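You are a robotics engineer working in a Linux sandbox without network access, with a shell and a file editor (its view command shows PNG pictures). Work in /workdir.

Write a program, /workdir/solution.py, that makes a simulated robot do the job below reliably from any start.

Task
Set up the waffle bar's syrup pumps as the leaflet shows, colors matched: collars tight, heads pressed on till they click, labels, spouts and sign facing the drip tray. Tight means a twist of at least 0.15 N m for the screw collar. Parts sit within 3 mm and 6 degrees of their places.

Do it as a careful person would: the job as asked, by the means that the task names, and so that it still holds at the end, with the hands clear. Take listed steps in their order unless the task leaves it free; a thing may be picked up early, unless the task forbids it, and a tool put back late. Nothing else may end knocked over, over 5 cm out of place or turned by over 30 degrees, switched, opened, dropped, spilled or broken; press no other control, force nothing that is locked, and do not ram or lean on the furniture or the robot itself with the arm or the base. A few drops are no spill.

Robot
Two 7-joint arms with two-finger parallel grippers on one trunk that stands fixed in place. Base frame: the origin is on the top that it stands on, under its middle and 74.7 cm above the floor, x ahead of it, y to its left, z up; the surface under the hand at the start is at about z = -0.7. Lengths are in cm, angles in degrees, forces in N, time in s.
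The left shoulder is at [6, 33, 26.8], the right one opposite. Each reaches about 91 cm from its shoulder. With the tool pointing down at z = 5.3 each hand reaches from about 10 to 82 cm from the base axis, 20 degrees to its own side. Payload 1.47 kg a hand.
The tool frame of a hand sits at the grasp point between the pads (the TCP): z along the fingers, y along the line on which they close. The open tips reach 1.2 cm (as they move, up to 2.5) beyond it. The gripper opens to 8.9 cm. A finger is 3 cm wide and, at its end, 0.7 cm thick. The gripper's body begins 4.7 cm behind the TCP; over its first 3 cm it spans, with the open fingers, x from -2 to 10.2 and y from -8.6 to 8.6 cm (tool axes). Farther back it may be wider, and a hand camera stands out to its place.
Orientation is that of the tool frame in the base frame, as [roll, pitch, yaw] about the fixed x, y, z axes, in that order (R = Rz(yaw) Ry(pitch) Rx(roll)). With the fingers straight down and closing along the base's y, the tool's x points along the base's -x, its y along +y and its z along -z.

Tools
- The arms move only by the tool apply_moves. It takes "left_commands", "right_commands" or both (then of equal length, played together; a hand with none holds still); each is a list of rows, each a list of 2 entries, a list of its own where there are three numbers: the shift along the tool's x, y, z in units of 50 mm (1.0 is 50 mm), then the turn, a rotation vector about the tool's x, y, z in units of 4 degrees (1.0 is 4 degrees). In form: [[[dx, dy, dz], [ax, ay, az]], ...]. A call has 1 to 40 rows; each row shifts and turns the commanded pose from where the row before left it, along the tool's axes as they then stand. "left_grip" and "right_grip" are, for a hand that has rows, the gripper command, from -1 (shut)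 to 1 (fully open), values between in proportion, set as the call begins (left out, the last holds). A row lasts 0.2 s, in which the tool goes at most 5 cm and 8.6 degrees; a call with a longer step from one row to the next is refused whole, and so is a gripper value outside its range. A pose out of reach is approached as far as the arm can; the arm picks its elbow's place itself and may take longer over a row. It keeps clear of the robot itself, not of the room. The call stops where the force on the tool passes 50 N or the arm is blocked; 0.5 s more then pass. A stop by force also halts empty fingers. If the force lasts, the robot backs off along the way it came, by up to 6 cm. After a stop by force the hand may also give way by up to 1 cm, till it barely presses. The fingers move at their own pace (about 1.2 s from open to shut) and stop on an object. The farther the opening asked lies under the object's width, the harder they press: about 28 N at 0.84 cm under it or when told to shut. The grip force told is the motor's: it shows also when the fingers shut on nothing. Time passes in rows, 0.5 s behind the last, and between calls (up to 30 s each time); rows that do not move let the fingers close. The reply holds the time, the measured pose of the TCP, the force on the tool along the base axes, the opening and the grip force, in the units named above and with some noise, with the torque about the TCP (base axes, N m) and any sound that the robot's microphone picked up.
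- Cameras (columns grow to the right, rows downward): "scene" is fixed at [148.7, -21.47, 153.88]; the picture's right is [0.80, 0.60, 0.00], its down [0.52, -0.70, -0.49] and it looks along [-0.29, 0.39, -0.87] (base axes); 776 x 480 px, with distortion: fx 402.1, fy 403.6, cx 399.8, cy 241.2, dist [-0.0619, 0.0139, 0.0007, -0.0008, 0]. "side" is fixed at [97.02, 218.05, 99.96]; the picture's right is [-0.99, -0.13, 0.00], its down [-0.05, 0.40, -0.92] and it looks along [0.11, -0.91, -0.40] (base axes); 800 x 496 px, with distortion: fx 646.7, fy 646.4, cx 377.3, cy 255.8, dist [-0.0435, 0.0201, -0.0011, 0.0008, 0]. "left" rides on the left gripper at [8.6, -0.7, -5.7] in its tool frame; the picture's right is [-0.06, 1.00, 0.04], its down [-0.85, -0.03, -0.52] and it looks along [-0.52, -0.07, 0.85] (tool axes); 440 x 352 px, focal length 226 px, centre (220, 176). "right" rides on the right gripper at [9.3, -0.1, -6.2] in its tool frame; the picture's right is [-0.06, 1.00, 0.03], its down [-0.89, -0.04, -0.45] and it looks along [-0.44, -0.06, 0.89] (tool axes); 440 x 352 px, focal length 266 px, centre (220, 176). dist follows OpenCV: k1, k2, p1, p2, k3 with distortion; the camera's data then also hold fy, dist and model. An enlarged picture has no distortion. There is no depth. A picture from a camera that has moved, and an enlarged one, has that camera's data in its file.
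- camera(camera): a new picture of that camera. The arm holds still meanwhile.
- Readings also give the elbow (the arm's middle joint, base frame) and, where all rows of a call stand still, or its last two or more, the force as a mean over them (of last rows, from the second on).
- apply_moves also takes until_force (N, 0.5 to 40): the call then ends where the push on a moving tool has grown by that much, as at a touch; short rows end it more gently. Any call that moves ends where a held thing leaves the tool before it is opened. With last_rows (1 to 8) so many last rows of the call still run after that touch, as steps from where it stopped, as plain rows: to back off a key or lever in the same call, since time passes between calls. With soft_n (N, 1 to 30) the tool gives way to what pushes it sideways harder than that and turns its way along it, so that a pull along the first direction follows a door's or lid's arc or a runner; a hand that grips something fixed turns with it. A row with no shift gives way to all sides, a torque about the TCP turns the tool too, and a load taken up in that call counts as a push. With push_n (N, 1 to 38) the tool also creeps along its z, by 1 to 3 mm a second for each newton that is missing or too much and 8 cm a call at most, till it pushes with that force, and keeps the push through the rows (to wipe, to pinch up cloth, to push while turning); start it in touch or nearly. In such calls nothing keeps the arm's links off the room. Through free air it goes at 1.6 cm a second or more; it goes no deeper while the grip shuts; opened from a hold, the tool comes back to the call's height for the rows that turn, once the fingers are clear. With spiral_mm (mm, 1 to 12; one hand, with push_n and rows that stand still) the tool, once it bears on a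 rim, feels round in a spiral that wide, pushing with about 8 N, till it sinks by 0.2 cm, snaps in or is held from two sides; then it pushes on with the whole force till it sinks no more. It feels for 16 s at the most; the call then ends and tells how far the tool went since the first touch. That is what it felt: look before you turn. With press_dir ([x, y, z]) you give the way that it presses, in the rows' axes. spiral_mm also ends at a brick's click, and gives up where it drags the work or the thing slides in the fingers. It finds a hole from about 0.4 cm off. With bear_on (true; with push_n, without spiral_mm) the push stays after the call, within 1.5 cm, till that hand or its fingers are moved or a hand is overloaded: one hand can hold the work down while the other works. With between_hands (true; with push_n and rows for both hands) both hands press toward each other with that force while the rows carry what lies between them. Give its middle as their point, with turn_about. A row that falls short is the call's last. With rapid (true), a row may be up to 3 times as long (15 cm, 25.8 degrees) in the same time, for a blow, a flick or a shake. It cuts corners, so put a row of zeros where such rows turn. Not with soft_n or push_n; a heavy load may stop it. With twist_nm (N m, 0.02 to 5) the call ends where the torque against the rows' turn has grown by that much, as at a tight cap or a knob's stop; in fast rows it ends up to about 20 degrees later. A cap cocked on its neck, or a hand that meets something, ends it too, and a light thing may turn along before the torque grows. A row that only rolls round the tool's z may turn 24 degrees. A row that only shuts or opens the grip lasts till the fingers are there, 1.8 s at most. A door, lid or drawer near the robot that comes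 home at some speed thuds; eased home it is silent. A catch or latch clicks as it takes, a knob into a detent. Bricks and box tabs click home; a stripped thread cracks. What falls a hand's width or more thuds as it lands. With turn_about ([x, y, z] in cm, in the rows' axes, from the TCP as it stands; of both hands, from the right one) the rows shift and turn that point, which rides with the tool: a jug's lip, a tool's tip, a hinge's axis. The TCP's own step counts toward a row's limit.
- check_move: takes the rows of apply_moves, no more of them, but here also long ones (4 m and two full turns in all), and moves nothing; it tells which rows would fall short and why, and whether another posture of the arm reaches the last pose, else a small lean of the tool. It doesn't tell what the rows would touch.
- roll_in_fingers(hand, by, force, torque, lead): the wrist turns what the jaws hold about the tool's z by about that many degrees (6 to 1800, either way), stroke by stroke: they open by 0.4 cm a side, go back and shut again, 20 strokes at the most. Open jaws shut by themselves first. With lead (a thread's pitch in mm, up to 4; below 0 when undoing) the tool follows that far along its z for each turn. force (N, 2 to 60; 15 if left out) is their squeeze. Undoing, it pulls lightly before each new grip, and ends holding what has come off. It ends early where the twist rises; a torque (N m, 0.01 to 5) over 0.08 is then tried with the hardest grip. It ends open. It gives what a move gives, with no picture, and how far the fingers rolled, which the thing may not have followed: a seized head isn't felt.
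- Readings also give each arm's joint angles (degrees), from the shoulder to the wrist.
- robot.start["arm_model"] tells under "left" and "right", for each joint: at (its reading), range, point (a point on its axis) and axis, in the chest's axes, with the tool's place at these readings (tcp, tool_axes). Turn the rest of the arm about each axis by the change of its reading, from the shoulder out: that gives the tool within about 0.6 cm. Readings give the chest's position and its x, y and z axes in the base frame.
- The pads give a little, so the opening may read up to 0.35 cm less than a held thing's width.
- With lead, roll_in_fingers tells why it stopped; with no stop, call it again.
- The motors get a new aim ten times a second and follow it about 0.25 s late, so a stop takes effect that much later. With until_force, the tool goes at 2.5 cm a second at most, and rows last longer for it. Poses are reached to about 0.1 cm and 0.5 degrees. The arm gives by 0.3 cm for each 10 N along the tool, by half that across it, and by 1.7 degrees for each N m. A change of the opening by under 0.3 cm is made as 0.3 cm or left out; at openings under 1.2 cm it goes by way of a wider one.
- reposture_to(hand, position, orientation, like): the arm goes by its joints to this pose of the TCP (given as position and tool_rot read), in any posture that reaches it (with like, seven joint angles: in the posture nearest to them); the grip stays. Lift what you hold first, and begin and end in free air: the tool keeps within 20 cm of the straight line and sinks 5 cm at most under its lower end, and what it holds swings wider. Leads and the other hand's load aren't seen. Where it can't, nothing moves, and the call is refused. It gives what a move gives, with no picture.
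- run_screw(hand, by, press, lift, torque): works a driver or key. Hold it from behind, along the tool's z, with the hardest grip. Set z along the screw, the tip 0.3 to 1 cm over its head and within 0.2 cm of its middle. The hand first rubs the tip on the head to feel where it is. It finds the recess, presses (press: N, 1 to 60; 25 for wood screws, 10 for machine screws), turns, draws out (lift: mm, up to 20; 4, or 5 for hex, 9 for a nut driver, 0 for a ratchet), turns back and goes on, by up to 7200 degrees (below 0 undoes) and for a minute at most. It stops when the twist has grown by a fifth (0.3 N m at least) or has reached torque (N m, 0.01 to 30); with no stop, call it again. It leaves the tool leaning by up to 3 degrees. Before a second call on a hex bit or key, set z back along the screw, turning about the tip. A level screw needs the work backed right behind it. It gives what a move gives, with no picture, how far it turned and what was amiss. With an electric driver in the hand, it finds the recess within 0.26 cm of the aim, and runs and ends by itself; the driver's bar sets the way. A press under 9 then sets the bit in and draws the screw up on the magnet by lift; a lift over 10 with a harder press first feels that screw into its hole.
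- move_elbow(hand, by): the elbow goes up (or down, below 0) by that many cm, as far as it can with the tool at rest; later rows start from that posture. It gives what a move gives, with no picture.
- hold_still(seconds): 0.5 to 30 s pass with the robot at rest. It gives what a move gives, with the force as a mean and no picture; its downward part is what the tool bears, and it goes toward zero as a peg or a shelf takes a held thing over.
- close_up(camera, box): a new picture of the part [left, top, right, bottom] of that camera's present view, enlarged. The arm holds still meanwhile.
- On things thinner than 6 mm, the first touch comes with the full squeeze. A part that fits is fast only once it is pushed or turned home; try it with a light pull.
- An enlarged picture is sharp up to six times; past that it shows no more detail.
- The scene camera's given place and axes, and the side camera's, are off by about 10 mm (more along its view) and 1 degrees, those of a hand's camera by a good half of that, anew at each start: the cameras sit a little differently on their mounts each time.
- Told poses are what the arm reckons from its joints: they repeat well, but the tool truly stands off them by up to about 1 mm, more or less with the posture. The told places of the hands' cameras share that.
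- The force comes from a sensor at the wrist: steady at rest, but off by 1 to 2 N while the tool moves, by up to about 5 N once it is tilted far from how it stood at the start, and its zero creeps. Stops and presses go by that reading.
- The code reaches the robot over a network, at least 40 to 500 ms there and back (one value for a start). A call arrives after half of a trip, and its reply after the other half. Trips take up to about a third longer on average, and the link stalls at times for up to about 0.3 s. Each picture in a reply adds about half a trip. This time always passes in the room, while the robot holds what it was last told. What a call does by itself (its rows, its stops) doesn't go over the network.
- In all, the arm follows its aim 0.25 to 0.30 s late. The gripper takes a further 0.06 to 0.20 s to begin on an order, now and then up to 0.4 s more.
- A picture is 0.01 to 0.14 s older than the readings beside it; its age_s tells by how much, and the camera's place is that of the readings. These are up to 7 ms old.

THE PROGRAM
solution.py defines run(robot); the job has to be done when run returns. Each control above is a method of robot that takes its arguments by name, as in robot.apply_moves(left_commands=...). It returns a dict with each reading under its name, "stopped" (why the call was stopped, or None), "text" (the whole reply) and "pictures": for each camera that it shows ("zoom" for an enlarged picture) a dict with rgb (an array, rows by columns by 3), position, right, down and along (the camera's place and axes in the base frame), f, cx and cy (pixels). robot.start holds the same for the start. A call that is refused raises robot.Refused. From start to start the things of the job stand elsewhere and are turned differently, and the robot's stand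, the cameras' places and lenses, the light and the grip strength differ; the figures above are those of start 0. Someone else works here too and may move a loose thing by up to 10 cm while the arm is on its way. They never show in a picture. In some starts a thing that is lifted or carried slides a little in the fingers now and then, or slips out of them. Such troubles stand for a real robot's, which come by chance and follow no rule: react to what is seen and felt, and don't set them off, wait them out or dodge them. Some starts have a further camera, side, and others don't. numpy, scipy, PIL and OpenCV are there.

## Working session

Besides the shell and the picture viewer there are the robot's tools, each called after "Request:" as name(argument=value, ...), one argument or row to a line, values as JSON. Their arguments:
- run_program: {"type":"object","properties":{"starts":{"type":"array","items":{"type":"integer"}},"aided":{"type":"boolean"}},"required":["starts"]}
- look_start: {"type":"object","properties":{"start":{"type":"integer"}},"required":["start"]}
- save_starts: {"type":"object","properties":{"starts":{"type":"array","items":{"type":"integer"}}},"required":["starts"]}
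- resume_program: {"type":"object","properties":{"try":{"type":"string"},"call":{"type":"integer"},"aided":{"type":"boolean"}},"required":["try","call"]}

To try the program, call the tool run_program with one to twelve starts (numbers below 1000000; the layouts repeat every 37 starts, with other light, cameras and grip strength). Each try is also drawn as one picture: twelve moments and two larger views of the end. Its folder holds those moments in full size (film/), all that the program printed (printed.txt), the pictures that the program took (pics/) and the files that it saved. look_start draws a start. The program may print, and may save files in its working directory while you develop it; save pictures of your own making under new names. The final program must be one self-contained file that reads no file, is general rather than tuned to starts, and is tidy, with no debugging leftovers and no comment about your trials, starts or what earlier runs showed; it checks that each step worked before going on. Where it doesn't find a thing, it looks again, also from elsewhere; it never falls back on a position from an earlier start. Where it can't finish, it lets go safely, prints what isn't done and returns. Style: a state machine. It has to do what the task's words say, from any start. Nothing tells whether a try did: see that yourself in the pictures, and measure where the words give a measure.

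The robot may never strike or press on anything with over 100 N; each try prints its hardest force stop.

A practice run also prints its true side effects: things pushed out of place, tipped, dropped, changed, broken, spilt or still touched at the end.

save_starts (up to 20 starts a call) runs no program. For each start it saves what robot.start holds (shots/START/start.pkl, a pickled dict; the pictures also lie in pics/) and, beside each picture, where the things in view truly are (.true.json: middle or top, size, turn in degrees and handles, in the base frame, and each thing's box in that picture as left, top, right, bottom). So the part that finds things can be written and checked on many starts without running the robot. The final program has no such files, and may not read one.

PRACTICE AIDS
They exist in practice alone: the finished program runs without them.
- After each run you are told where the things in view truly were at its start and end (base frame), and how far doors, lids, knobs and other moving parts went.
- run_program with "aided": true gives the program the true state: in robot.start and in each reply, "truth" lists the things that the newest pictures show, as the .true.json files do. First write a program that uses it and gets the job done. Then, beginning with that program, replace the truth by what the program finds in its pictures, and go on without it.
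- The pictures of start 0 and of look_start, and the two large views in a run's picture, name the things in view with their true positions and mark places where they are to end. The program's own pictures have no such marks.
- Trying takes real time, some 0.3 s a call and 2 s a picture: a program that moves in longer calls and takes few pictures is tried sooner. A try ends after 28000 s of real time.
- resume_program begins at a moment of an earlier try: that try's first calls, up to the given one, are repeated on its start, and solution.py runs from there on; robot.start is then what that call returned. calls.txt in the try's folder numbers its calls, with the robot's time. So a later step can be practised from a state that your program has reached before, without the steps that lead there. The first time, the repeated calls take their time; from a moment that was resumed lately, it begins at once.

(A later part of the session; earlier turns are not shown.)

```bash
cd /workdir && wc -l src/*.py && cat mk.sh
```

```text
   95 src/p1_base.py
  159 src/p2_shapes.py
   69 src/p3_arm.py
  221 src/p4_sight.py
  211 src/p5_find.py
  188 src/p6_move.py
  170 src/p7_plan.py
  644 src/p8_job.py
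 1757 total
#!/bin/bash
# mk.sh final | dev ['("run",call[,"state"])'] [extra.py]
cd /workdir
if [ "$1" = final ]; then cat src/p*.py > solution.py
else (cat src/p*.py; echo; echo "RESUME = ${2:-None}"; cat dev/wrap.py $3) > solution.py; fi
python -m py_compile solution.py && wc -l solution.py
```

```bash
cd /workdir && cat src/p1_base.py src/p2_shapes.py src/p3_arm.py
```

```text
"""Set up the waffle bar's syrup pumps.

Lengths are in cm, angles in degrees, forces in N; a pose is a 4 x 4 matrix in the base frame.
"""
import contextlib
import copy
import functools
import itertools

import cv2
import numpy as np
from scipy.spatial import ConvexHull, cKDTree
from scipy.spatial.transform import Rotation

X, Y, Z = np.eye(3)


class Trouble(Exception):
    """A step did not work out."""


class NoWay(Trouble):
    """An arm can't get to a pose."""


NOTHING = (np.inf, None, None)


def cheaper(one, other):
    """The better of two choices, each of which begins with its cost."""
    return other if other[0] < one[0] else one


# ------------------------------------------------------------------ poses

def unit(v):
    return v / np.maximum(np.linalg.norm(v, axis=-1, keepdims=True), 1e-9)


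def shift(x=0.0, y=0.0, z=0.0):
    T = np.eye(4)
    T[:3, 3] = x, y, z
    return T


def turn(vector):
    """The pose turned by a rotation vector in degrees."""
    T = np.eye(4)
    T[:3, :3] = cv2.Rodrigues(np.radians(np.asarray(vector, float)))[0]
    return T


def frame(origin, x, z):
    """The pose with this origin and z axis whose x axis lies nearest to x."""
    T = shift(*origin)
    z = unit(np.asarray(z, float))
    y = unit(np.cross(z, x))
    T[:3, :3] = np.column_stack([np.cross(y, z), y, z])
    return T


def placed(T, origin):
    """T's orientation at another origin."""
    T = T.copy()
    T[:3, 3] = origin
    return T


def inverse(T):
    return placed(placed(T, 0).T, -T[:3, 3] @ T[:3, :3])


def carry(T, points):
    return points @ T[:3, :3].T + T[:3, 3]


def turn_between(A, B):
    """The rotation vector from A to B in A's axes."""
    return Rotation.from_matrix(A[:3, :3].T @ B[:3, :3]).as_rotvec(degrees=True)


def gap(A, B):
    """Distance and angle between two poses."""
    return np.linalg.norm(A[:3, 3] - B[:3, 3]), np.linalg.norm(turn_between(A, B))


def angle(a, b):
    return np.degrees(np.arccos(np.clip(np.sum(unit(a) * unit(b), axis=-1), -1, 1)))


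def blend(A, B, share):
    return placed(A @ turn(turn_between(A, B) * share), A[:3, 3] + (B[:3, 3] - A[:3, 3]) * share)


DOWN = frame((0, 0, 0), -X, -Z)


# ------------------------------------------------------------------ shapes

def box(x, y, z):
    return np.array(list(itertools.product(x, y, z)), float)


def lathe(*rings, sides=24):
    """The corners of a round body; each ring is a radius and a height."""
    a = np.arange(sides) * 2 * np.pi / sides
    return np.vstack([np.column_stack([r * np.cos(a), r * np.sin(a), np.full(sides, z)]) for r, z in rings])


def loop(x, y, z, rounding=0.0):
    """A level rectangle with these half sides and its corners rounded."""
    a = np.radians([0, 30, 60, 90] if rounding else [0])
    quarter = np.column_stack([x - rounding + rounding * np.cos(a), y - rounding + rounding * np.sin(a)])
    flat = np.vstack([quarter, quarter[::-1] * [-1, 1], -quarter, quarter[::-1] * [1, -1]])
    return np.column_stack([flat, np.full(len(flat), z)])


def rod(start, end, radius):
    start, end = np.array(start, float), np.array(end, float)
    return carry(frame(start, X, end - start), lathe((radius, 0), (radius, np.linalg.norm(end - start)), sides=12))


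def dots(starts, ends, grain):
    """Evenly spread points on line segments, and the segment of each."""
    reached = np.concatenate([[0], np.cumsum(np.linalg.norm(ends - starts, axis=1))])
    at = np.interp(np.arange(grain / 2, reached[-1], grain), reached, np.arange(len(reached)))
    which = at.astype(int)
    return starts[which] + (at - which)[:, None] * (ends - starts)[which], which


class Shape:
    """A union of convex solids, each given as (paint, corners), and closed lines drawn on them."""

    def __init__(self, solids, lines=(), grain=0.25):
        planes, edges, skin, paints = [], [], [], []
        for paint, corners in solids:
            hull = ConvexHull(corners)
            planes.append(np.unique(hull.equations.round(6), axis=0))
            normals = hull.equations[:, :3]
            for i, k in itertools.product(range(len(normals)), range(3)):
                j = hull.neighbors[i, k]
                if i < j and paint != "vague" and normals[i] @ normals[j] < 0.9999:
                    edges.append([*corners[np.delete(hull.simplices[i], k)], normals[i], normals[j]])
            skin.append(self.cover(corners[hull.simplices], 1.3 * grain))
            paints += [paint] * len(skin[-1])
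        for line in lines:
            edges += [[a, b, Z, -Z] for a, b in zip(line, np.roll(line, 1, axis=0))]
        edges = np.array(edges)
        self.planes = np.vstack(planes)
        self.firsts = np.cumsum([0] + [len(p) for p in planes[:-1]])
        self.solids = [corners for _, corners in solids]
        self.corners = np.vstack(self.solids)
        self.middle = (self.corners.min(0) + self.corners.max(0)) / 2
        self.radius = np.linalg.norm(self.corners - self.middle, axis=1).max()
        self.points, which = dots(edges[:, 0], edges[:, 1], grain)
        self.tangents, self.faces = unit(edges[which, 1] - edges[which, 0]), edges[which, 2:]
        self.sharp = angle(self.faces[:, 0], self.faces[:, 1]) > 35
        outer = self.distance(np.vstack(skin)) > -0.01
        self.skin, self.paints = np.vstack(skin)[outer], np.array(paints)[outer]

    @staticmethod
    def cover(triangles, grain):
        """Points about a grain apart on these triangles."""
        area = np.linalg.norm(np.cross(triangles[:, 1] - triangles[:, 0], triangles[:, 2] - triangles[:, 0]), axis=1)
        chance = np.random.default_rng(0)
        which = chance.choice(len(area), int(4 * area.sum() / grain ** 2) + 20, p=area / area.sum())
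        points = np.einsum("nk,nkd->nd", chance.dirichlet([0.6] * 3, len(which)), triangles[which])
        points = np.vstack([triangles.reshape(-1, 3), points])
        return points[np.unique(np.floor(points / grain), axis=0, return_index=True)[1]]

    def traced(self, points, tangents):
        """A copy that has only these edge points, and hides none of them."""
        trace = copy.copy(self)
        trace.points, trace.tangents, trace.planes = points, tangents, self.planes + [0, 0, 0, self.radius]
        trace.faces, trace.sharp = np.tile([Z, -Z], (len(points), 1, 1)), np.ones(len(points), bool)
        return trace

    def distance(self, points):
        """How far outside these points are, at least."""
        heights = self.planes[:, :3] @ points.T + self.planes[:, 3:]
        return np.maximum.reduceat(heights, self.firsts).min(0)

    def stray(self, A, B):
        """How far its corners get apart between two poses."""
        return np.linalg.norm(carry(A, self.corners) - carry(B, self.corners), axis=1).max()

    def hides(self, points, eye, margin):
        """Which points the shape, grown by the margin, hides from the eye."""
        near = self.planes[:, :3] @ points.T + self.planes[:, 3:] - margin
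        far = (self.planes[:, :3] @ eye + self.planes[:, 3] - margin)[:, None]
        crossing = near / (near - far + 1e-12)
        enter = np.maximum.reduceat(np.where(near > 0, np.where(far > 0, 2, crossing), 0), self.firsts)
        leave = np.minimum.reduceat(np.where((near < 0) & (far > 0), crossing, 1), self.firsts)
        return (enter < leave).any(0)


def reach_of_tips(width):
    """How far the fingertips stand beyond the TCP at this opening."""
    return np.sqrt(5.2 ** 2 - (width / 2 - 1) ** 2) - 2.8


@functools.lru_cache(maxsize=None)
def gripper(width, whole):
    """The fingers at this opening, in the tool frame; if whole, with the body and its camera."""
    tip, y = reach_of_tips(width), width / 2 + 0.06
    out, back = (np.interp(width, [0, 2, 4, 8.9], v) for v in ([5.1, 6.05, 6.85, 8.5], [-3.9, -4.3, -4.9, -6.9]))
    solids = [("black", np.vstack([box((-1.5, 1.5), (y, y + 0.7), (tip - 3.9, tip - 0.15)),
                                   box((-1.35, 1.35), (y, y + 0.7), [tip])])),
              ("black", box((-0.8, 0.8), (y + 0.6, y + 1.27), (tip - 3.9, tip - 0.85))),
              ("vague", box((-1.4, 1.4), (y + 0.1, y + 1.6), (tip - 5.2, tip - 3.9))),
              ("vague", np.vstack([box((-0.7, 0.7), (y + 0.3, y + 1.7), [tip - 4.3]),
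                                   box((-0.7, 0.7), [out], (back, back - 1)), box((-0.7, 0.7), (1, 5), [-9])]))]
    solids += [(paint, corners * [1, -1, 1]) for paint, corners in solids]
    if whole:
        solids += [("vague", np.vstack([box((-2.6, 2.6), (-5, 5), [-4.7]), box((-3.9, 3.9), (-5, 5), (-14, -20))])),
                   ("vague", box((6.9, 11.3), (-2.3, 2.3), (-10.3, -5.9))),
                   ("vague", np.vstack([box((7, 9), (-1, 1), [-8]), box((2, 4.5), (-1, 1), [-13])])),
                   ("vague", box((-5.8, -3), (-2.5, 2.5), (-12, -8.2)))]
    return Shape(solids, grain=1.0 if whole else 0.3)


def hand(width, whole=True):
    return gripper(round(max(float(width), 0.0), 1), whole)


COLOURS = ("red", "orange", "blue")
POCKETS, SLOT, RECESS, STAND = (-8.5, 0.0, 8.5), (16.75, 0.0), (0.0, -7.92), (-31.5, 0.55, 0.4)
TUBES = [(x, 0.45, 0) for x in (24.5, 31.0, 37.5)]

CADDY = Shape([("brown", box((-13, 20.5), (-4, 4), (0, 3.8))), ("brown", box((-13, 13), (-11.7, -3.9), (0, 1.38)))],
              [loop(2.82, 2.82, 3.8) + [x, 0, 0] for x in POCKETS]
              + [loop(2.9, 0.5, 3.8) + [*SLOT, 0], loop(12.15, 2.83, 1.38) + [*RECESS, 0]], grain=0.6)
BOARD = Shape([("wood", box((-38, 44), (-28, 6), (-0.8, 0)))], grain=1.0)
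HOLDERS = Shape([("wood", lathe((1.65, 0), (1.65, 6.55)) + tube) for tube in TUBES]
                + [("wood", box((-35.4, -27.6), (-0.9, 2.0), (0, 1.65)))], grain=0.3)
PEDESTAL = Shape([("vague", lathe((7, -27), (7, 2), sides=12))], [loop(1, 1, 0)], grain=1.5)
LEAFLET = Shape([("white", np.vstack([box((-21, 21), (-9.65, 9.65), (0, 0.57)), box((-21, 21), (5.3, 6.3), [26.5])]))], grain=1.0)

TRAY = Shape([("vague", np.vstack([loop(12, 2.69, z, 0.46) for z in (0, 1.74)]))],
             [loop(12, 2.69, 1.75, 0.46), loop(11.73, 2.42, 1.78, 0.2)], grain=0.4)
SLITS = np.linspace(-11.04, 11.04, 24)
GRATE = Shape([("vague", box((-12, 12), (-2.7, 2.7), (0.6, 1.34))), ("vague", box((-11.6, 11.6), (-2.3, 2.3), (0, 0.6)))],
              [loop(11.98, 2.66, 1.35)] + [loop(0.2, 1.7, 1.35, 0.19) + [x, 0, 0] for x in SLITS], grain=0.4)
SIGN = Shape([("wood", box((-2.8, 2.8), (-0.4, 0.4), (0, 10)))], grain=0.3)
CROCK = Shape([("cream", np.vstack([loop(2.68, 2.68, z, 0.6) for z in (0, 6.6)])),
               ("colour", np.vstack([loop(2.68, 2.68, 6.6, 0.6), loop(2.68, 2.68, 6.75, 0.6), loop(1.98, 1.98, 7.42, 0.6)])),
               ("cream", lathe((1.4, 7.42), (1.4, 9)))], [lathe((0.84, 9))], grain=0.3)
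BARREL = Shape([("white", lathe((0.3, 0), (0.3, 2.75), sides=12)), ("white", lathe((0.3, 2.75), (0.8, 3.6), (0.8, 6.6))),
                ("white", lathe((1.35, 6.6), (1.35, 6.88))), ("white", lathe((0.7, 6.88), (0.7, 8.75))),
                ("steel", lathe((0.36, 8.75), (0.36, 10.2), sides=12))], grain=0.2)
COLLAR = Shape([("black", lathe((1.87, 0), (1.87, 1.56)))], [lathe((0.74, 1.56)), lathe((1.45, 0))], grain=0.2)
HEAD = Shape([("colour", lathe((0.9, 0), (0.9, 1.45))), ("colour", lathe((1.37, 1.45), (1.37, 2.45))),
              ("colour", rod((0, -1.2, 1.96), (0, -4.65, 1.96), 0.33)), ("colour", rod((0, -4.5, 1.96), (0, -5.1, 1.22), 0.32))],
             grain=0.2)


# ------------------------------------------------------------------ arms

SPINE, LINK_RADIUS, SHOULDER_RADIUS = [1, 3, 5, 6], 6.0, 5.3


class Chain:
    """An arm's kinematics, for many postures at once.

    The shoulder's housing stands out inward; with the first joint under the angle named shy it may brush something.
    """

    def __init__(self, model, chest, chest_axes):
        axes = np.array(chest_axes)
        self.zero = np.array(model["at"])
        self.limits = np.array(model["range"])
        self.points = np.array(chest) + np.array(model["point"]) @ axes
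        self.axes = unit(np.array(model["axis"]) @ axes)
        tool = np.array(model["tool_axes"]) @ axes
        self.tool = frame(np.array(chest) + np.array(model["tcp"]) @ axes, tool[0], tool[2])
        self.shy = 24.0

    def mind(self, thing):
        """Sets how far the shoulder can turn outward before its housing gets to a thing."""
        angles = np.arange(24, -91, -3)
        housings = self.points[0] + [turn(each * self.axes[0])[:3, 1] * -8.5 * np.sign(self.points[0, 1]) for each in angles]
        clear = cKDTree(carry(thing.pose, thing.shape.skin)).query(housings)[0] > LINK_RADIUS
        self.shy = float(angles[max(np.cumprod(clear).sum() - 1, 0)])

    def forward(self, joints):
        """Tool poses, and a point on each joint's axis with its direction."""
        R, p = np.tile(np.eye(3), (len(joints), 1, 1)), np.zeros((len(joints), 3))
        points, axes = [], []
        for k in range(7):
            points.append(R @ self.points[k] + p)
            axes.append(R @ self.axes[k])
            R = R @ Rotation.from_rotvec(np.outer(joints[:, k] - self.zero[k], self.axes[k]), degrees=True).as_matrix()
            p = points[-1] - R @ self.points[k]
        T = np.tile(np.eye(4), (len(joints), 1, 1))
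        T[:, :3, :3], T[:, :3, 3] = R, p
        return T @ self.tool, np.stack(points, 1), np.stack(axes, 1)

    def solve(self, goals):
        """Elbow-up postures for these tool poses, which of them get there, and points along their links."""
        goals = np.array(goals)
        out = goals[:, :3, 3] - 24.7 * goals[:, :3, 2] - self.points[0]
        rest = np.tile([0.0, 5, 0, 100, 0, 80, 0], (len(goals), 1))
        bearing = np.degrees(np.arctan2(out[:, 1], out[:, 0])) * self.axes[0, 2]
        rest[:, 0] = np.maximum(bearing, self.shy + 3)
        rest[:, 2] = bearing - rest[:, 0]
        springs = np.where(rest[:, 2:3] < 0, [0.8, 0, 0, 0, 0, 0, 0], [0.2, 0, 0.2, 0, 0.1, 0, 0])
        joints = rest.copy()
        T, _, axes = self.forward(joints)
        seen = np.einsum("nji,nj->ni", T[:, :3, :3], goals[:, :3, 0])
        joints[:, 6] = np.degrees(np.arctan2(seen[:, 1], seen[:, 0])) * np.sum(axes[:, 6] * T[:, :3, 2], 1)
        for step in range(30):
            T, points, axes = self.forward(joints)
            twist = Rotation.from_matrix(goals[:, :3, :3] @ T[:, :3, :3].transpose(0, 2, 1)).as_rotvec()
            miss = np.hstack([goals[:, :3, 3] - T[:, :3, 3], 25 * twist])
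            J = np.concatenate([np.cross(axes, T[:, None, :3, 3] - points), 25 * axes], 2)
            pull = np.radians(rest - joints) * springs * (step < 20)
            wanted = miss - np.einsum("nkd,nk->nd", J, pull)
            move = pull + (J @ np.linalg.solve(J.transpose(0, 2, 1) @ J + 4 * np.eye(6), wanted[..., None]))[..., 0]
            joints += np.degrees(move / np.maximum(1, np.abs(move).max(1, keepdims=True) / 0.35))
            joints[:, :6] = np.clip(joints[:, :6], self.limits[:6, 0] + 6, self.limits[:6, 1] - 6)
            joints[:, 3] = np.maximum(joints[:, 3], 36)
        joints[:, 6] = (joints[:, 6] + 180) % 360 - 180
        return joints, np.linalg.norm(miss, axis=1) < 0.15, points[:, SPINE]
```

```bash
cd /workdir && cat src/p4_sight.py
```

```text
# ------------------------------------------------------------------ pictures

class Thing:
    """Something on the table: its shape, where it is, and whether that is in doubt."""

    def __init__(self, name, shape, pose, colour=None, doubtful=False):
        self.name, self.shape, self.pose, self.colour, self.doubtful = name, shape, pose, colour, doubtful

    @property
    def middle(self):
        return carry(self.pose, self.shape.middle)


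class Lens:
    """How a hand camera truly sits against its told place, and its colour cast."""

    def __init__(self):
        self.reset()

    def reset(self):
        self.offset, self.cast = np.eye(4), np.zeros(3, np.float32)


def ramp(value, none, full):
    return np.clip((value - none) / (full - none), 0, 1)


def paint_match(paint, logs):
    """How well colours, as logarithms, go with a paint."""
    warm, yellow, light = logs[..., 0] - logs[..., 1], logs[..., 1] - logs[..., 2], logs.mean(-1) - 5.24
    blue = ramp(yellow, -0.1, -0.28) * ramp(warm, 0.3, 0.1)
    red = ramp(warm - yellow, 0.15, 0.4) * ramp(warm, 0.1, 0.3)
    grey = ramp(yellow, 0.24, 0.13) * ramp(warm, 0.18, 0.1) * (1 - blue)
    slate = ramp(warm, 0.16, 0.06)
    return {"red": red, "blue": blue, "steel": grey,
            "orange": ramp(warm + yellow, 0.55, 1.0) * ramp(warm, 0.15, 0.29) * (1 - red),
            "white": grey * ramp(light, -0.3, 0.0), "paper": grey * ramp(light, -0.5, -0.25),
            "black": grey * ramp(light, -0.25, -0.55), "slate": slate, "dark": slate * ramp(light, -0.4, -0.9),
            "brown": ramp(warm, 0.1, 0.2) * ramp(light, -0.1, -0.3) * ramp(yellow, 0.5, 0.35) * (1 - red)}[paint]


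def sample(image, pixels):
    """An image's values at these places, given as rows of pixels."""
    flat = np.clip(pixels.reshape(-1, 2) - 0.5, -5, 5000).astype(np.float32)
    padded = np.resize(flat, (len(flat) // 1000 + 1, 1000, 2))
    values = cv2.remap(image, padded, None, cv2.INTER_LINEAR)
    return values.reshape(-1, *image.shape[2:])[:len(flat)].reshape(*pixels.shape[:-1], *image.shape[2:])


def in_sight(points, eye, things, margin):
    """Which points none of the things, grown by the margin, hides from the eye."""
    seen, rays = np.ones(len(points), bool), points - eye
    for thing in things:
        to_thing = thing.middle - eye
        share = np.clip(rays @ to_thing / np.sum(rays * rays, -1), 0, 1)
        close = seen & (np.linalg.norm(rays * share[:, None] - to_thing, axis=1) < thing.shape.radius + 1)
        if close.any():
            back = inverse(thing.pose)
            seen[close] = ~thing.shape.hides(carry(back, points[close]), carry(back, eye), margin)
    return seen


class View:
    """A hand camera's picture and where it was taken from."""

    def __init__(self, picture, lens, mount, width):
        self.rgb, self.lens = np.ascontiguousarray(picture["rgb"]), lens
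        self.told = frame(picture["position"], picture["right"], picture["along"])
        self.focus, self.centre = picture["f"], np.array([picture["cx"], picture["cy"]])
        self.fingers = Thing("fingers", hand(width, whole=False), self.told @ inverse(mount))
        self.logs = np.log(cv2.GaussianBlur(self.rgb.astype(np.float32), (0, 0), 0.9) + 25)
        tones = self.logs @ np.float32([[0.25, 1, 0], [0.25, -1, 0.8], [0.25, 0, -0.8]])
        self.slopes = [cv2.Sobel(tones, cv2.CV_32F, *order, scale=1 / 8) for order in ((1, 0), (0, 1))]

    @property
    def pose(self):
        return self.told @ self.lens.offset

    def project(self, points):
        """Pixels and depths of these points."""
        seen = carry(inverse(self.pose), points)
        return self.centre + self.focus * seen[..., :2] / np.maximum(seen[..., 2:], 0.1), seen[..., 2]

    def frames(self, points, border=3):
        pixels, depth = self.project(points)
        return (depth > 1) & (pixels > border).all(-1) & (pixels < np.array(self.rgb.shape[1::-1]) - border).all(-1)

    def shows(self, points, things, margin=0.15):
        """Which points are in the picture and not behind the fingers or one of the things."""
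        seen = self.frames(points)
        seen[seen] = in_sight(points[seen], self.pose[:3, 3], [self.fingers, *things], margin)
        return seen

    def colours(self, points):
        return sample(self.logs, self.project(points)[0]) - self.lens.cast

    def contrast(self, paint, size, things):
        """A picture of where a paint stands out in patches under so many cm wide, beside one of what the things leave free."""
        free = np.ones(self.logs.shape[:2], np.float32)
        for thing in [self.fingers, *things]:
            for corners in thing.shape.solids:
                pixels, depth = self.project(carry(thing.pose, corners))
                if (depth > 1).sum() > 2:
                    cv2.fillConvexPoly(free, cv2.convexHull(pixels[depth > 1].astype(np.int32)), 0)
        free = cv2.erode(free, np.ones((5, 5)))
        match = paint_match(paint, self.logs - self.lens.cast) * free
        span = int(size * self.focus / self.pose[2, 3]) + 1
        around = cv2.blur(match, (2 * span,) * 2) / (cv2.blur(free, (2 * span,) * 2) + 0.01)
        broad = cv2.morphologyEx(match, cv2.MORPH_OPEN, np.ones((span | 1,) * 2))
        return np.dstack([(match - np.maximum(around, broad)) * free, free])

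    def outline(self, shape, pose, things):
        """Which of a shape's edge points this view should show."""
        eye = carry(inverse(pose), self.pose[:3, 3])
        facing = np.einsum("nkd,nd->nk", shape.faces, eye - shape.points) > 0
        which = np.flatnonzero(np.where(shape.sharp, facing.any(1), facing[:, 0] != facing[:, 1]))
        points = carry(pose, shape.points[which])
        which = which[self.frames(points) if shape is self.fingers.shape else self.shows(points, things)]
        return which[~shape.hides(shape.points[which], eye, -0.01)]

    def edges(self, points, tangents, reach):
        """Looks across the projected edges for edges in the picture, as far as the reach in cm.

        Gives for each point the directions in which a shift moves it across by a cm, as seen at its depth,
        and the places and strengths of the edges found.
        """
        pixels, depth = self.project(points)
        along = unit(self.project(points + 0.01 * tangents)[0] - pixels)
        across, scale = along[:, ::-1] * [1, -1], depth / self.focus
        count = int(np.clip(reach / scale.min(), 3, 40))
        steps = np.arange(-count - 1, count + 2)
        right, down = (sample(slope, pixels[:, None] + steps[:, None] * across[:, None]) for slope in self.slopes)
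        steep, askew = (np.linalg.norm(right * way[:, :1, None] + down * way[:, 1:, None], axis=2) for way in (across, along))
        before, here, after = steep[:, :-2], steep[:, 1:-1], steep[:, 2:]
        peak = (here > before) & (here >= after)
        places = steps[1:-1] + peak * 0.5 * (before - after) / np.minimum(before - 2 * here + after, -1e-9)
        clear = np.maximum(here - 2 * askew[:, 1:-1], 0) ** 2
        ways = np.column_stack([across, -np.sum(across * (pixels - self.centre), 1) / self.focus]) @ self.pose[:3, :3].T
        return ways, places * scale[:, None], peak * clear / (clear + 0.02 ** 2), scale


def nudge(step):
    return shift(*step[:3]) @ turn(np.degrees(step[3:]))


def fit(shape, pose, views, things=(), reach=0.8, slack=(1, 1, 1, 15, 15, 15), axes=np.eye(4), lenses=()):
    """Moves a shape until its edges lie on edges of the views; gives its pose and the share of edges that do.

    The slack is how far it may be off along and about the axes. The lenses given are adjusted with it.
    """
    doubt = np.concatenate([slack[:3], np.radians(slack[3:])] + [[1, 1, 1, 0.03, 0.03, 0.03]] * len(lenses))
    total, share = np.zeros(len(doubt)), 0.0
    for blur in np.geomspace(reach / 2, 0.03, 4):
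        pivot = placed(axes, carry(pose, shape.middle))
        found = []
        for view in views:
            for seen, at in [(shape, pose)] + [(view.fingers.shape, view.fingers.pose)] * bool(lenses):
                which = view.outline(seen, at, things)
                if len(which) > 5:
                    points = carry(at, seen.points[which])
                    ways, *edges = view.edges(points, seen.tangents[which] @ at[:3, :3].T, 2.5 * blur)
                    moved, looked = (np.hstack([ways @ about[:3, :3], np.cross(points - about[:3, 3], ways) @ about[:3, :3]])
                                     for about in (pivot, view.pose))
                    found.append((np.hstack([moved * (seen is shape)] + [-looked * (lens is view.lens) for lens in lenses]), *edges))
        if not found:
            return pose, 0.0
        step = np.zeros(len(doubt))
        for sharpen in np.geomspace(1, 0.5, 6):
            normal, pull, hits = np.diag(doubt ** -2), -total * doubt ** -2, []
            for J, places, strengths, scale in found:
                spread = np.maximum(blur * sharpen, 0.9 * scale)
                votes = strengths * np.exp(-0.5 * ((places - (J @ step)[:, None]) / spread[:, None]) ** 2)
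                weights = 0.2 / (votes.sum(1) + 0.15) / (spread ** 2 + 0.05 ** 2)
                normal = normal + J.T @ (J * (weights * votes.sum(1))[:, None])
                pull = pull + J.T @ (weights * np.sum(votes * places, 1))
                hits.append(votes.max(1))
            step = np.linalg.solve(normal, pull)
        total += step
        pose, share = pivot @ nudge(step[:6]) @ inverse(pivot) @ pose, np.concatenate(hits).mean()
        for k, lens in enumerate(lenses, 1):
            lens.offset = lens.offset @ nudge(step[6 * k:6 * k + 6])
    return pose, share


class Imprint:
    """The edges that the hand's camera shows of a part when it is grasped, to tell later whether it has slid."""

    def __init__(self, shape, hold, view):
        tool = view.fingers.pose
        pose, _ = fit(shape, tool @ hold, [view], (), 0.4, (0.1, 0.1, 0.1, 1, 1, 1), tool)
        which = view.outline(shape, pose, [])
        points, tangents = shape.points[which], shape.tangents[which]
        if len(which):
            ways, places, strengths, _ = view.edges(carry(pose, points), tangents @ pose[:3, :3].T, 0.2)
            votes = strengths * np.exp(-0.5 * (places / 0.08) ** 2)
            points = points + places[range(len(which)), votes.argmax(1), None] * ways / np.sum(ways ** 2, 1, keepdims=True) @ pose[:3, :3]
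            points, tangents = points[votes.max(1) > 0.2], tangents[votes.max(1) > 0.2]
        self.shape, self.pose = shape.traced(points, tangents), inverse(tool) @ pose
        self.spins = (-14, -6, 6, 14) if shape is HEAD else ()

    def slide(self, view, tips):
        """How the part has moved in the tool's axes since it was last seen, if it has; it stays between the fingertips."""
        tool = view.fingers.pose
        was, pivot = tool @ self.pose, shift(z=tips - 0.6)

        def trial(guess, cost=0.0):
            pose, share = fit(self.shape, guess, [view], (), 0.7, (0.2, 0.03, 0.2, 0.5, 2, 2), tool)
            skin = carry(inverse(tool) @ pose, self.shape.skin)
            fallen = skin[np.abs(skin[:, 0]) < 1.4, 2].min(initial=9) > tips
            return cost + 0.06 * self.shape.stray(pose, was) + fallen - share, pose, share

        best = min((trial(tool @ shift(x, 0, z) @ pivot @ turn(tilt * Y) @ inverse(pivot) @ self.pose, 0.1 * abs(x))
                    for x in (0, -0.5, 0.5) for z in (0, 0.4, 0.8) for tilt in (0, -9, 9)), key=lambda each: each[0])
        _, pose, share = min([best] + [trial(best[1] @ turn(spin * Z), 0.03) for spin in self.spins], key=lambda each: each[0])
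        _, unmoved = fit(self.shape, was, [view], (), 0.2, (0.02, 0.02, 0.02, 0.2, 0.2, 0.2), tool)
        if share < 1.1 * unmoved + 0.05 or self.shape.stray(pose, was) < 0.1:
            return None
        self.pose = inverse(tool) @ pose
        return inverse(tool) @ pose @ inverse(was) @ tool
```

```bash
cd /workdir && cat src/p5_find.py
```

```text
# ------------------------------------------------------------------ finding things

class Kind:
    """A sort of thing.

    It is told by its shape and by a paint, which it wears in patches under some breadth and between two heights.
    Par is what it scores when in plain sight. It may lie in any of the rests, give or take the wobble.
    """

    def __init__(self, shape, paint, breadth, heights, par, rests=((0, 0, 0),), wobble=4):
        self.shape, self.paint, self.breadth, self.par, self.wobble = shape, paint, breadth, par, wobble
        spots = shape.skin[(shape.skin[:, 2] > heights[0]) & (shape.skin[:, 2] < heights[1])]
        self.spots = CHANCE.permutation(spots)[:70]
        self.rests = Rotation.from_rotvec(np.array(rests, float), degrees=True)


CHANCE = np.random.default_rng(0)
SURE, LIKELY, POSSIBLE = 0.8, 0.62, 0.3
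KINDS = {"caddy": Kind(CADDY, "brown", 20, (1, 4), 0.22, wobble=0),
         "leaflet": Kind(LEAFLET, "paper", 60, (1, 20), 0.3, wobble=0),
         "tray": Kind(TRAY, "steel", 10, (1, 2), 0.4, [(0, 0, 0), (0, 0, 0), (18, 0, 0)], 1),
         "grate": Kind(GRATE, "steel", 10, (1, 2), 0.42, [(0, 0, 0), (0, 0, 0), (14, 0, 0)], 1),
         "sign": Kind(SIGN, "dark", 9, (3, 9.5), 0.38, [(0, 0, 0), (50, 0, 0), (80, 0, 0), (0, 90, 0)], 10),
         "crock": Kind(CROCK, None, 2.5, (6.55, 7.4), 0.22, [(0, 0, 0), (90, 0, 0)]),
         "barrel": Kind(BARREL, "white", 4, (0, 8.8), 0.26, [(80, 0, 0), (84, 0, 0), (0, 0, 0)], 10),
         "collar": Kind(COLLAR, "black", 5, (0, 2), 0.38, [(0, 0, 0), (180, 0, 0), (90, 0, 0)], 8),
         "head": Kind(HEAD, None, 4, (0.8, 3), 0.38, [(0, 0, 0), (15, 0, 0), (0, 180, 0), (0, 90, 0), (0, -90, 0)], 8)}


class Glow:
    """How well a paint stands out in space, over some views, apart from known things that wear it too."""

    def __init__(self, views, paint, size, alike):
        self.maps = [(view, view.contrast(paint, size, alike)) for view in views]

    def __call__(self, groups):
        sums = sum(sample(image, view.project(groups)[0]) for view, image in self.maps).mean(-2)
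        return np.maximum(sums[..., 0], 0) / (sums[..., 1] + 1.0)

    def where_seen(self, points, things):
        sums = sum(sample(image, view.project(points[view.shows(points, things, 0.0)])[0]).sum(0) for view, image in self.maps)
        return max(sums[0], 0) / (sums[1] + 0.5 * len(points))


def outside(things, points, margin=0.0):
    """Which points lie outside all of the things."""
    clear = np.ones(len(points), bool)
    for thing in things:
        close = clear & (np.linalg.norm(points - thing.middle, axis=1) < thing.shape.radius + margin)
        if close.any():
            clear[close] = thing.shape.distance(carry(inverse(thing.pose), points[close])) > margin
    return clear


def candidates(kind, glow, things, low, high):
    """Poses within a box, whose floor is the table, at which a kind of thing covers patches of a paint."""
    grain = max(0.6, kind.shape.radius / 10)
    grid = np.stack(np.meshgrid(*map(np.arange, low, high, (grain, grain, 1.5 * grain))), -1).reshape(-1, 3)
    heat = glow(grid[:, None]) ** 4
    warm = np.argsort(-heat)[:8000]
    grid, heat = grid[warm], heat[warm] * outside(things, grid[warm], 0.5) + 1e-12
    hull = kind.shape.corners[ConvexHull(kind.shape.corners).vertices]

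    def score(turns, places):
        over = (turns[:, 2] @ hull.T).min(1) + places[:, 2] - low[2]
        spots = np.einsum("nij,kj->nki", turns, kind.spots) + places[:, None]
        return glow(spots) * ramp(over, -2.5, -0.5) * ramp(over, 8, 1.5)

    count = 4000
    rests = CHANCE.integers(len(kind.rests), size=count)
    turns = (Rotation.from_euler("z", CHANCE.uniform(0, 360, (count, 1)), degrees=True) * kind.rests[rests]).as_matrix()
    places = grid[CHANCE.choice(len(grid), count, p=heat / heat.sum())]
    places = places - np.einsum("nij,nj->ni", turns, CHANCE.choice(kind.spots, count))
    middles = places + turns @ kind.shape.middle
    seeds = []
    for i in np.argsort(-score(turns, places))[:1000]:
        peers = [k for k in seeds if rests[k] == rests[i]]
        near = [k for k in peers if np.linalg.norm(middles[k] - middles[i]) < 1.5 + kind.shape.radius / 2]
        if len(peers) < 36 / len(kind.rests) and len(near) < 2 and all(np.trace(turns[k].T @ turns[i]) < 2.7 for k in near):
            seeds.append(i)
    turns, places, tries = turns[seeds], places[seeds], 30
    centre = kind.spots.mean(0)
    for size in np.geomspace(1, 0.15, 7):
        steps = CHANCE.normal(0, size, (len(seeds), tries, 6)) * (np.arange(tries) > 0)[:, None]
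        twist = steps[..., 3:].reshape(-1, 3) * [kind.wobble, kind.wobble, 18]
        tried = Rotation.from_rotvec(twist, degrees=True).as_matrix() @ np.repeat(turns, tries, 0)
        moved = np.repeat(places + turns @ centre, tries, 0) + 1.2 * grain * steps[..., :3].reshape(-1, 3) - tried @ centre
        scores = score(tried, moved).reshape(-1, tries)
        best = scores.argmax(1) + tries * np.arange(len(seeds))
        turns, places, scores = tried[best], moved[best], scores.max(1)
    return [frame(places[i], turns[i, :, 0], turns[i, :, 2]) for i in np.argsort(-scores) if scores[i] > 0.4 * scores.max()]


def flat_guesses(views, things, low, high, level):
    """Poses in an area at which the sign, lying flat with its upper face on some level, has edges along all four rims."""
    grain, found = 0.2, []
    grid = np.stack(np.meshgrid(*map(np.arange, np.subtract(low, 5), np.add(high, 5), (grain, grain)), level), -1)[:, :, 0]
    edges, counts = 0, 0.5
    for view in views:
        down, right = np.gradient(view.colours(grid).mean(-1))
        doubled, seen = (right + 1j * down) ** 2, view.shows(grid.reshape(-1, 3), things, 0.4).reshape(down.shape)
        edges, counts = edges + seen * doubled / (np.abs(doubled) + 0.03 ** 2), counts + seen
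    for spin in range(0, 180, 4):
        across, rims = (edges / counts * np.exp(-2j * np.radians(spin))).real, []
        corners = np.int32(carry(turn(spin * Z), loop(2.8, 5, 0))[:, :2] / grain + 30.5)
        for k in range(4):
            rim = cv2.line(np.zeros((61, 61)), corners[k - 1], corners[k], 1.0, 2)
            rims.append(cv2.filter2D(across * (-1) ** k, -1, rim / rim.sum()))
        scores = np.min(rims, 0) + 0.3 * np.mean(rims, 0)
        found.append((scores.max(), shift(*grid.reshape(-1, 3)[scores.argmax()]) @ turn(spin * Z) @ turn(90 * X) @ shift(0, -0.4, -5)))
    return [pose for _, pose in distinct(sorted(found, key=lambda each: -each[0]))[:3]]


def weakest_rim(pose, views, things):
    """How well the views show the least clear of the sign's rims; one of them may be hidden."""
    x, _, z = (SIGN.points / (2.8, 1, 5) - Z).T
    rims, hits, counts = np.argmax([x, -x, z, -z], axis=0), np.zeros(4), np.zeros(4)
    for view in views:
        which = view.outline(SIGN, pose, things)
        if len(which):
            _, places, strengths, _ = view.edges(carry(pose, SIGN.points[which]), SIGN.tangents[which] @ pose[:3, :3].T, 0.2)
            hits += np.bincount(rims[which], (strengths * np.exp(-0.5 * (places / 0.1) ** 2)).max(1), 4)
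            counts += np.bincount(rims[which], None, 4)
    return np.sort(hits / (counts + 10))[int(counts.min() < 15)]


def over_floor(board, points):
    """How far points are from the board or, beside it, the table."""
    local = carry(inverse(board), points)
    return np.minimum(BOARD.distance(local), local[:, 2] + 0.8)


def tumbled(shape, pose):
    """A pose shifted and turned by chance."""
    middle = shift(*carry(pose, shape.middle))
    return middle @ shift(*CHANCE.normal((0, 0, 0.3), 0.6)) @ turn(CHANCE.normal(0, 50 / shape.radius, 3)) @ inverse(middle) @ pose


def search(name, colour, views, things, board, areas=(), guesses=(), tumbles=0):
    """The likely poses of a thing, from guesses or in areas of the table, with their scores, the best first.

    While none is sure, the best ones are tumbled so many times, since a thing may lean on others in any way.
    """
    kind = KINDS[name]
    alike = [thing for thing in things if thing.name in ("leaflet", "links", "hand")
             or thing.name in KINDS and (KINDS[thing.name].paint, thing.colour) == (kind.paint, colour)]
    glow, level, tilt = Glow(views, colour or kind.paint, kind.breadth, alike), board[2, 3] - 0.8, 2 * kind.wobble + 0.01

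    def settled(guess, reach=max(0.8, kind.shape.radius / 7)):
        pose, share = fit(kind.shape, guess, views, things, reach, (1, 1, 0.3, tilt, tilt, 15))
        skin = carry(pose, kind.shape.skin)
        lift = over_floor(board, skin).min()
        afloat = ramp(abs(lift), 0.2, 0.6) * (lift < 0 or outside(things, skin, 0.3).all())
        proof = weakest_rim(pose, views, things) if name == "sign" else glow.where_seen(carry(pose, kind.spots), things)
        return share * np.sqrt(proof) * (1 - 0.25 * afloat) / kind.par, pose

    found = [settled(guess) for guess in guesses] + [settled(guess, 0.5) for guess in guesses[:1]]
    for low, high in areas:
        for guess in candidates(kind, glow, things, (*low, level), (*high, level + 11)):
            lift = over_floor(board, carry(guess, kind.shape.corners)).min()
            found.append(settled(shift(z=-lift * (abs(lift) < 1.2)) @ guess))
        if name == "sign":
            found += [settled(guess) for rise in (0.8, 1.6, 2.4) for guess in flat_guesses(views, things, low, high, level + rise)]
    found.sort(key=lambda each: -each[0])
    for _ in range(tumbles):
        if found[0][0] < SURE:
            found += [settled(tumbled(kind.shape, pose)) for _, pose in found[:3] for _ in range(12)]
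            found.sort(key=lambda each: -each[0])
    return found


def distinct(found):
    """Those of some scored poses that are not close to a better one."""
    return [(score, pose) for k, (score, pose) in enumerate(found) if all(gap(pose, better)[0] > 3 for _, better in found[:k])]


def onto_slits(pose, views, things):
    """The grate's pose, slid along its length until all its slits lie on dark stripes."""
    along = np.arange(-24, 24, 0.05)
    points, stripes = carry(pose, box(along, (-1.2, -0.4, 0.4, 1.2), [1.35])), 0
    for view in views:
        light = view.colours(points).reshape(len(along), -1).mean(1)
        dark = np.minimum(np.roll(light, 10), np.roll(light, -10)) - light
        stripes += (np.tanh(dark.clip(0) / 0.1) - 0.3) * view.shows(points, things).reshape(len(along), -1).all(1)
    slips = np.arange(-12, 12, 0.05)
    return pose @ shift(slips[np.argmax(np.interp(slips[:, None, None] + SLITS[:, None] + (-0.15, 0, 0.15), along, stripes).sum((1, 2)))])


def wears(paint, pose, patch, views, things):
    """How much of a patch that faces a thing's -y has this paint; None where no view shows it."""
    points, values = carry(pose, patch), []
    for view in views:
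        if angle(-pose[:3, 1], view.pose[:3, 3] - points.mean(0)) < 72:
            values += list(paint_match(paint, view.colours(points[view.shows(points, things)])))
    return np.mean(values) if len(values) > len(patch) / 3 else None


MARKS = {"crock": ([box(np.linspace(-1.9, 1.9, 6), [-2.7], np.linspace(3.1, 6.0, 6))], [turn(spin * Z) for spin in (0, 90, 180, 270)]),
         "sign": ([box(np.linspace(-2.1, 2.1, 7), [-0.42], np.linspace(*band, 5)) for band in ((3.3, 6.7), (8.2, 9.3))],
                  [turn(spin * Z) @ end for end in (shift(z=10) @ turn(180 * Y), np.eye(4)) for spin in (180, 0)])}


def marked_way(part, views, things):
    """A part's pose with its label or face where the views show it, and whether they leave no doubt of that."""
    patches, ways = MARKS[part.name]
    shares = [[wears(part.colour or "slate", part.pose @ way, patch, views, things) for patch in patches] for way in ways]
    scores = np.array([sum(0.17 if share is None else share for share in each) for each in shares])
    second, first = np.argsort(scores, kind="stable")[-2:]
    return part.pose @ ways[first], scores[first] > scores[second] + 0.1
```

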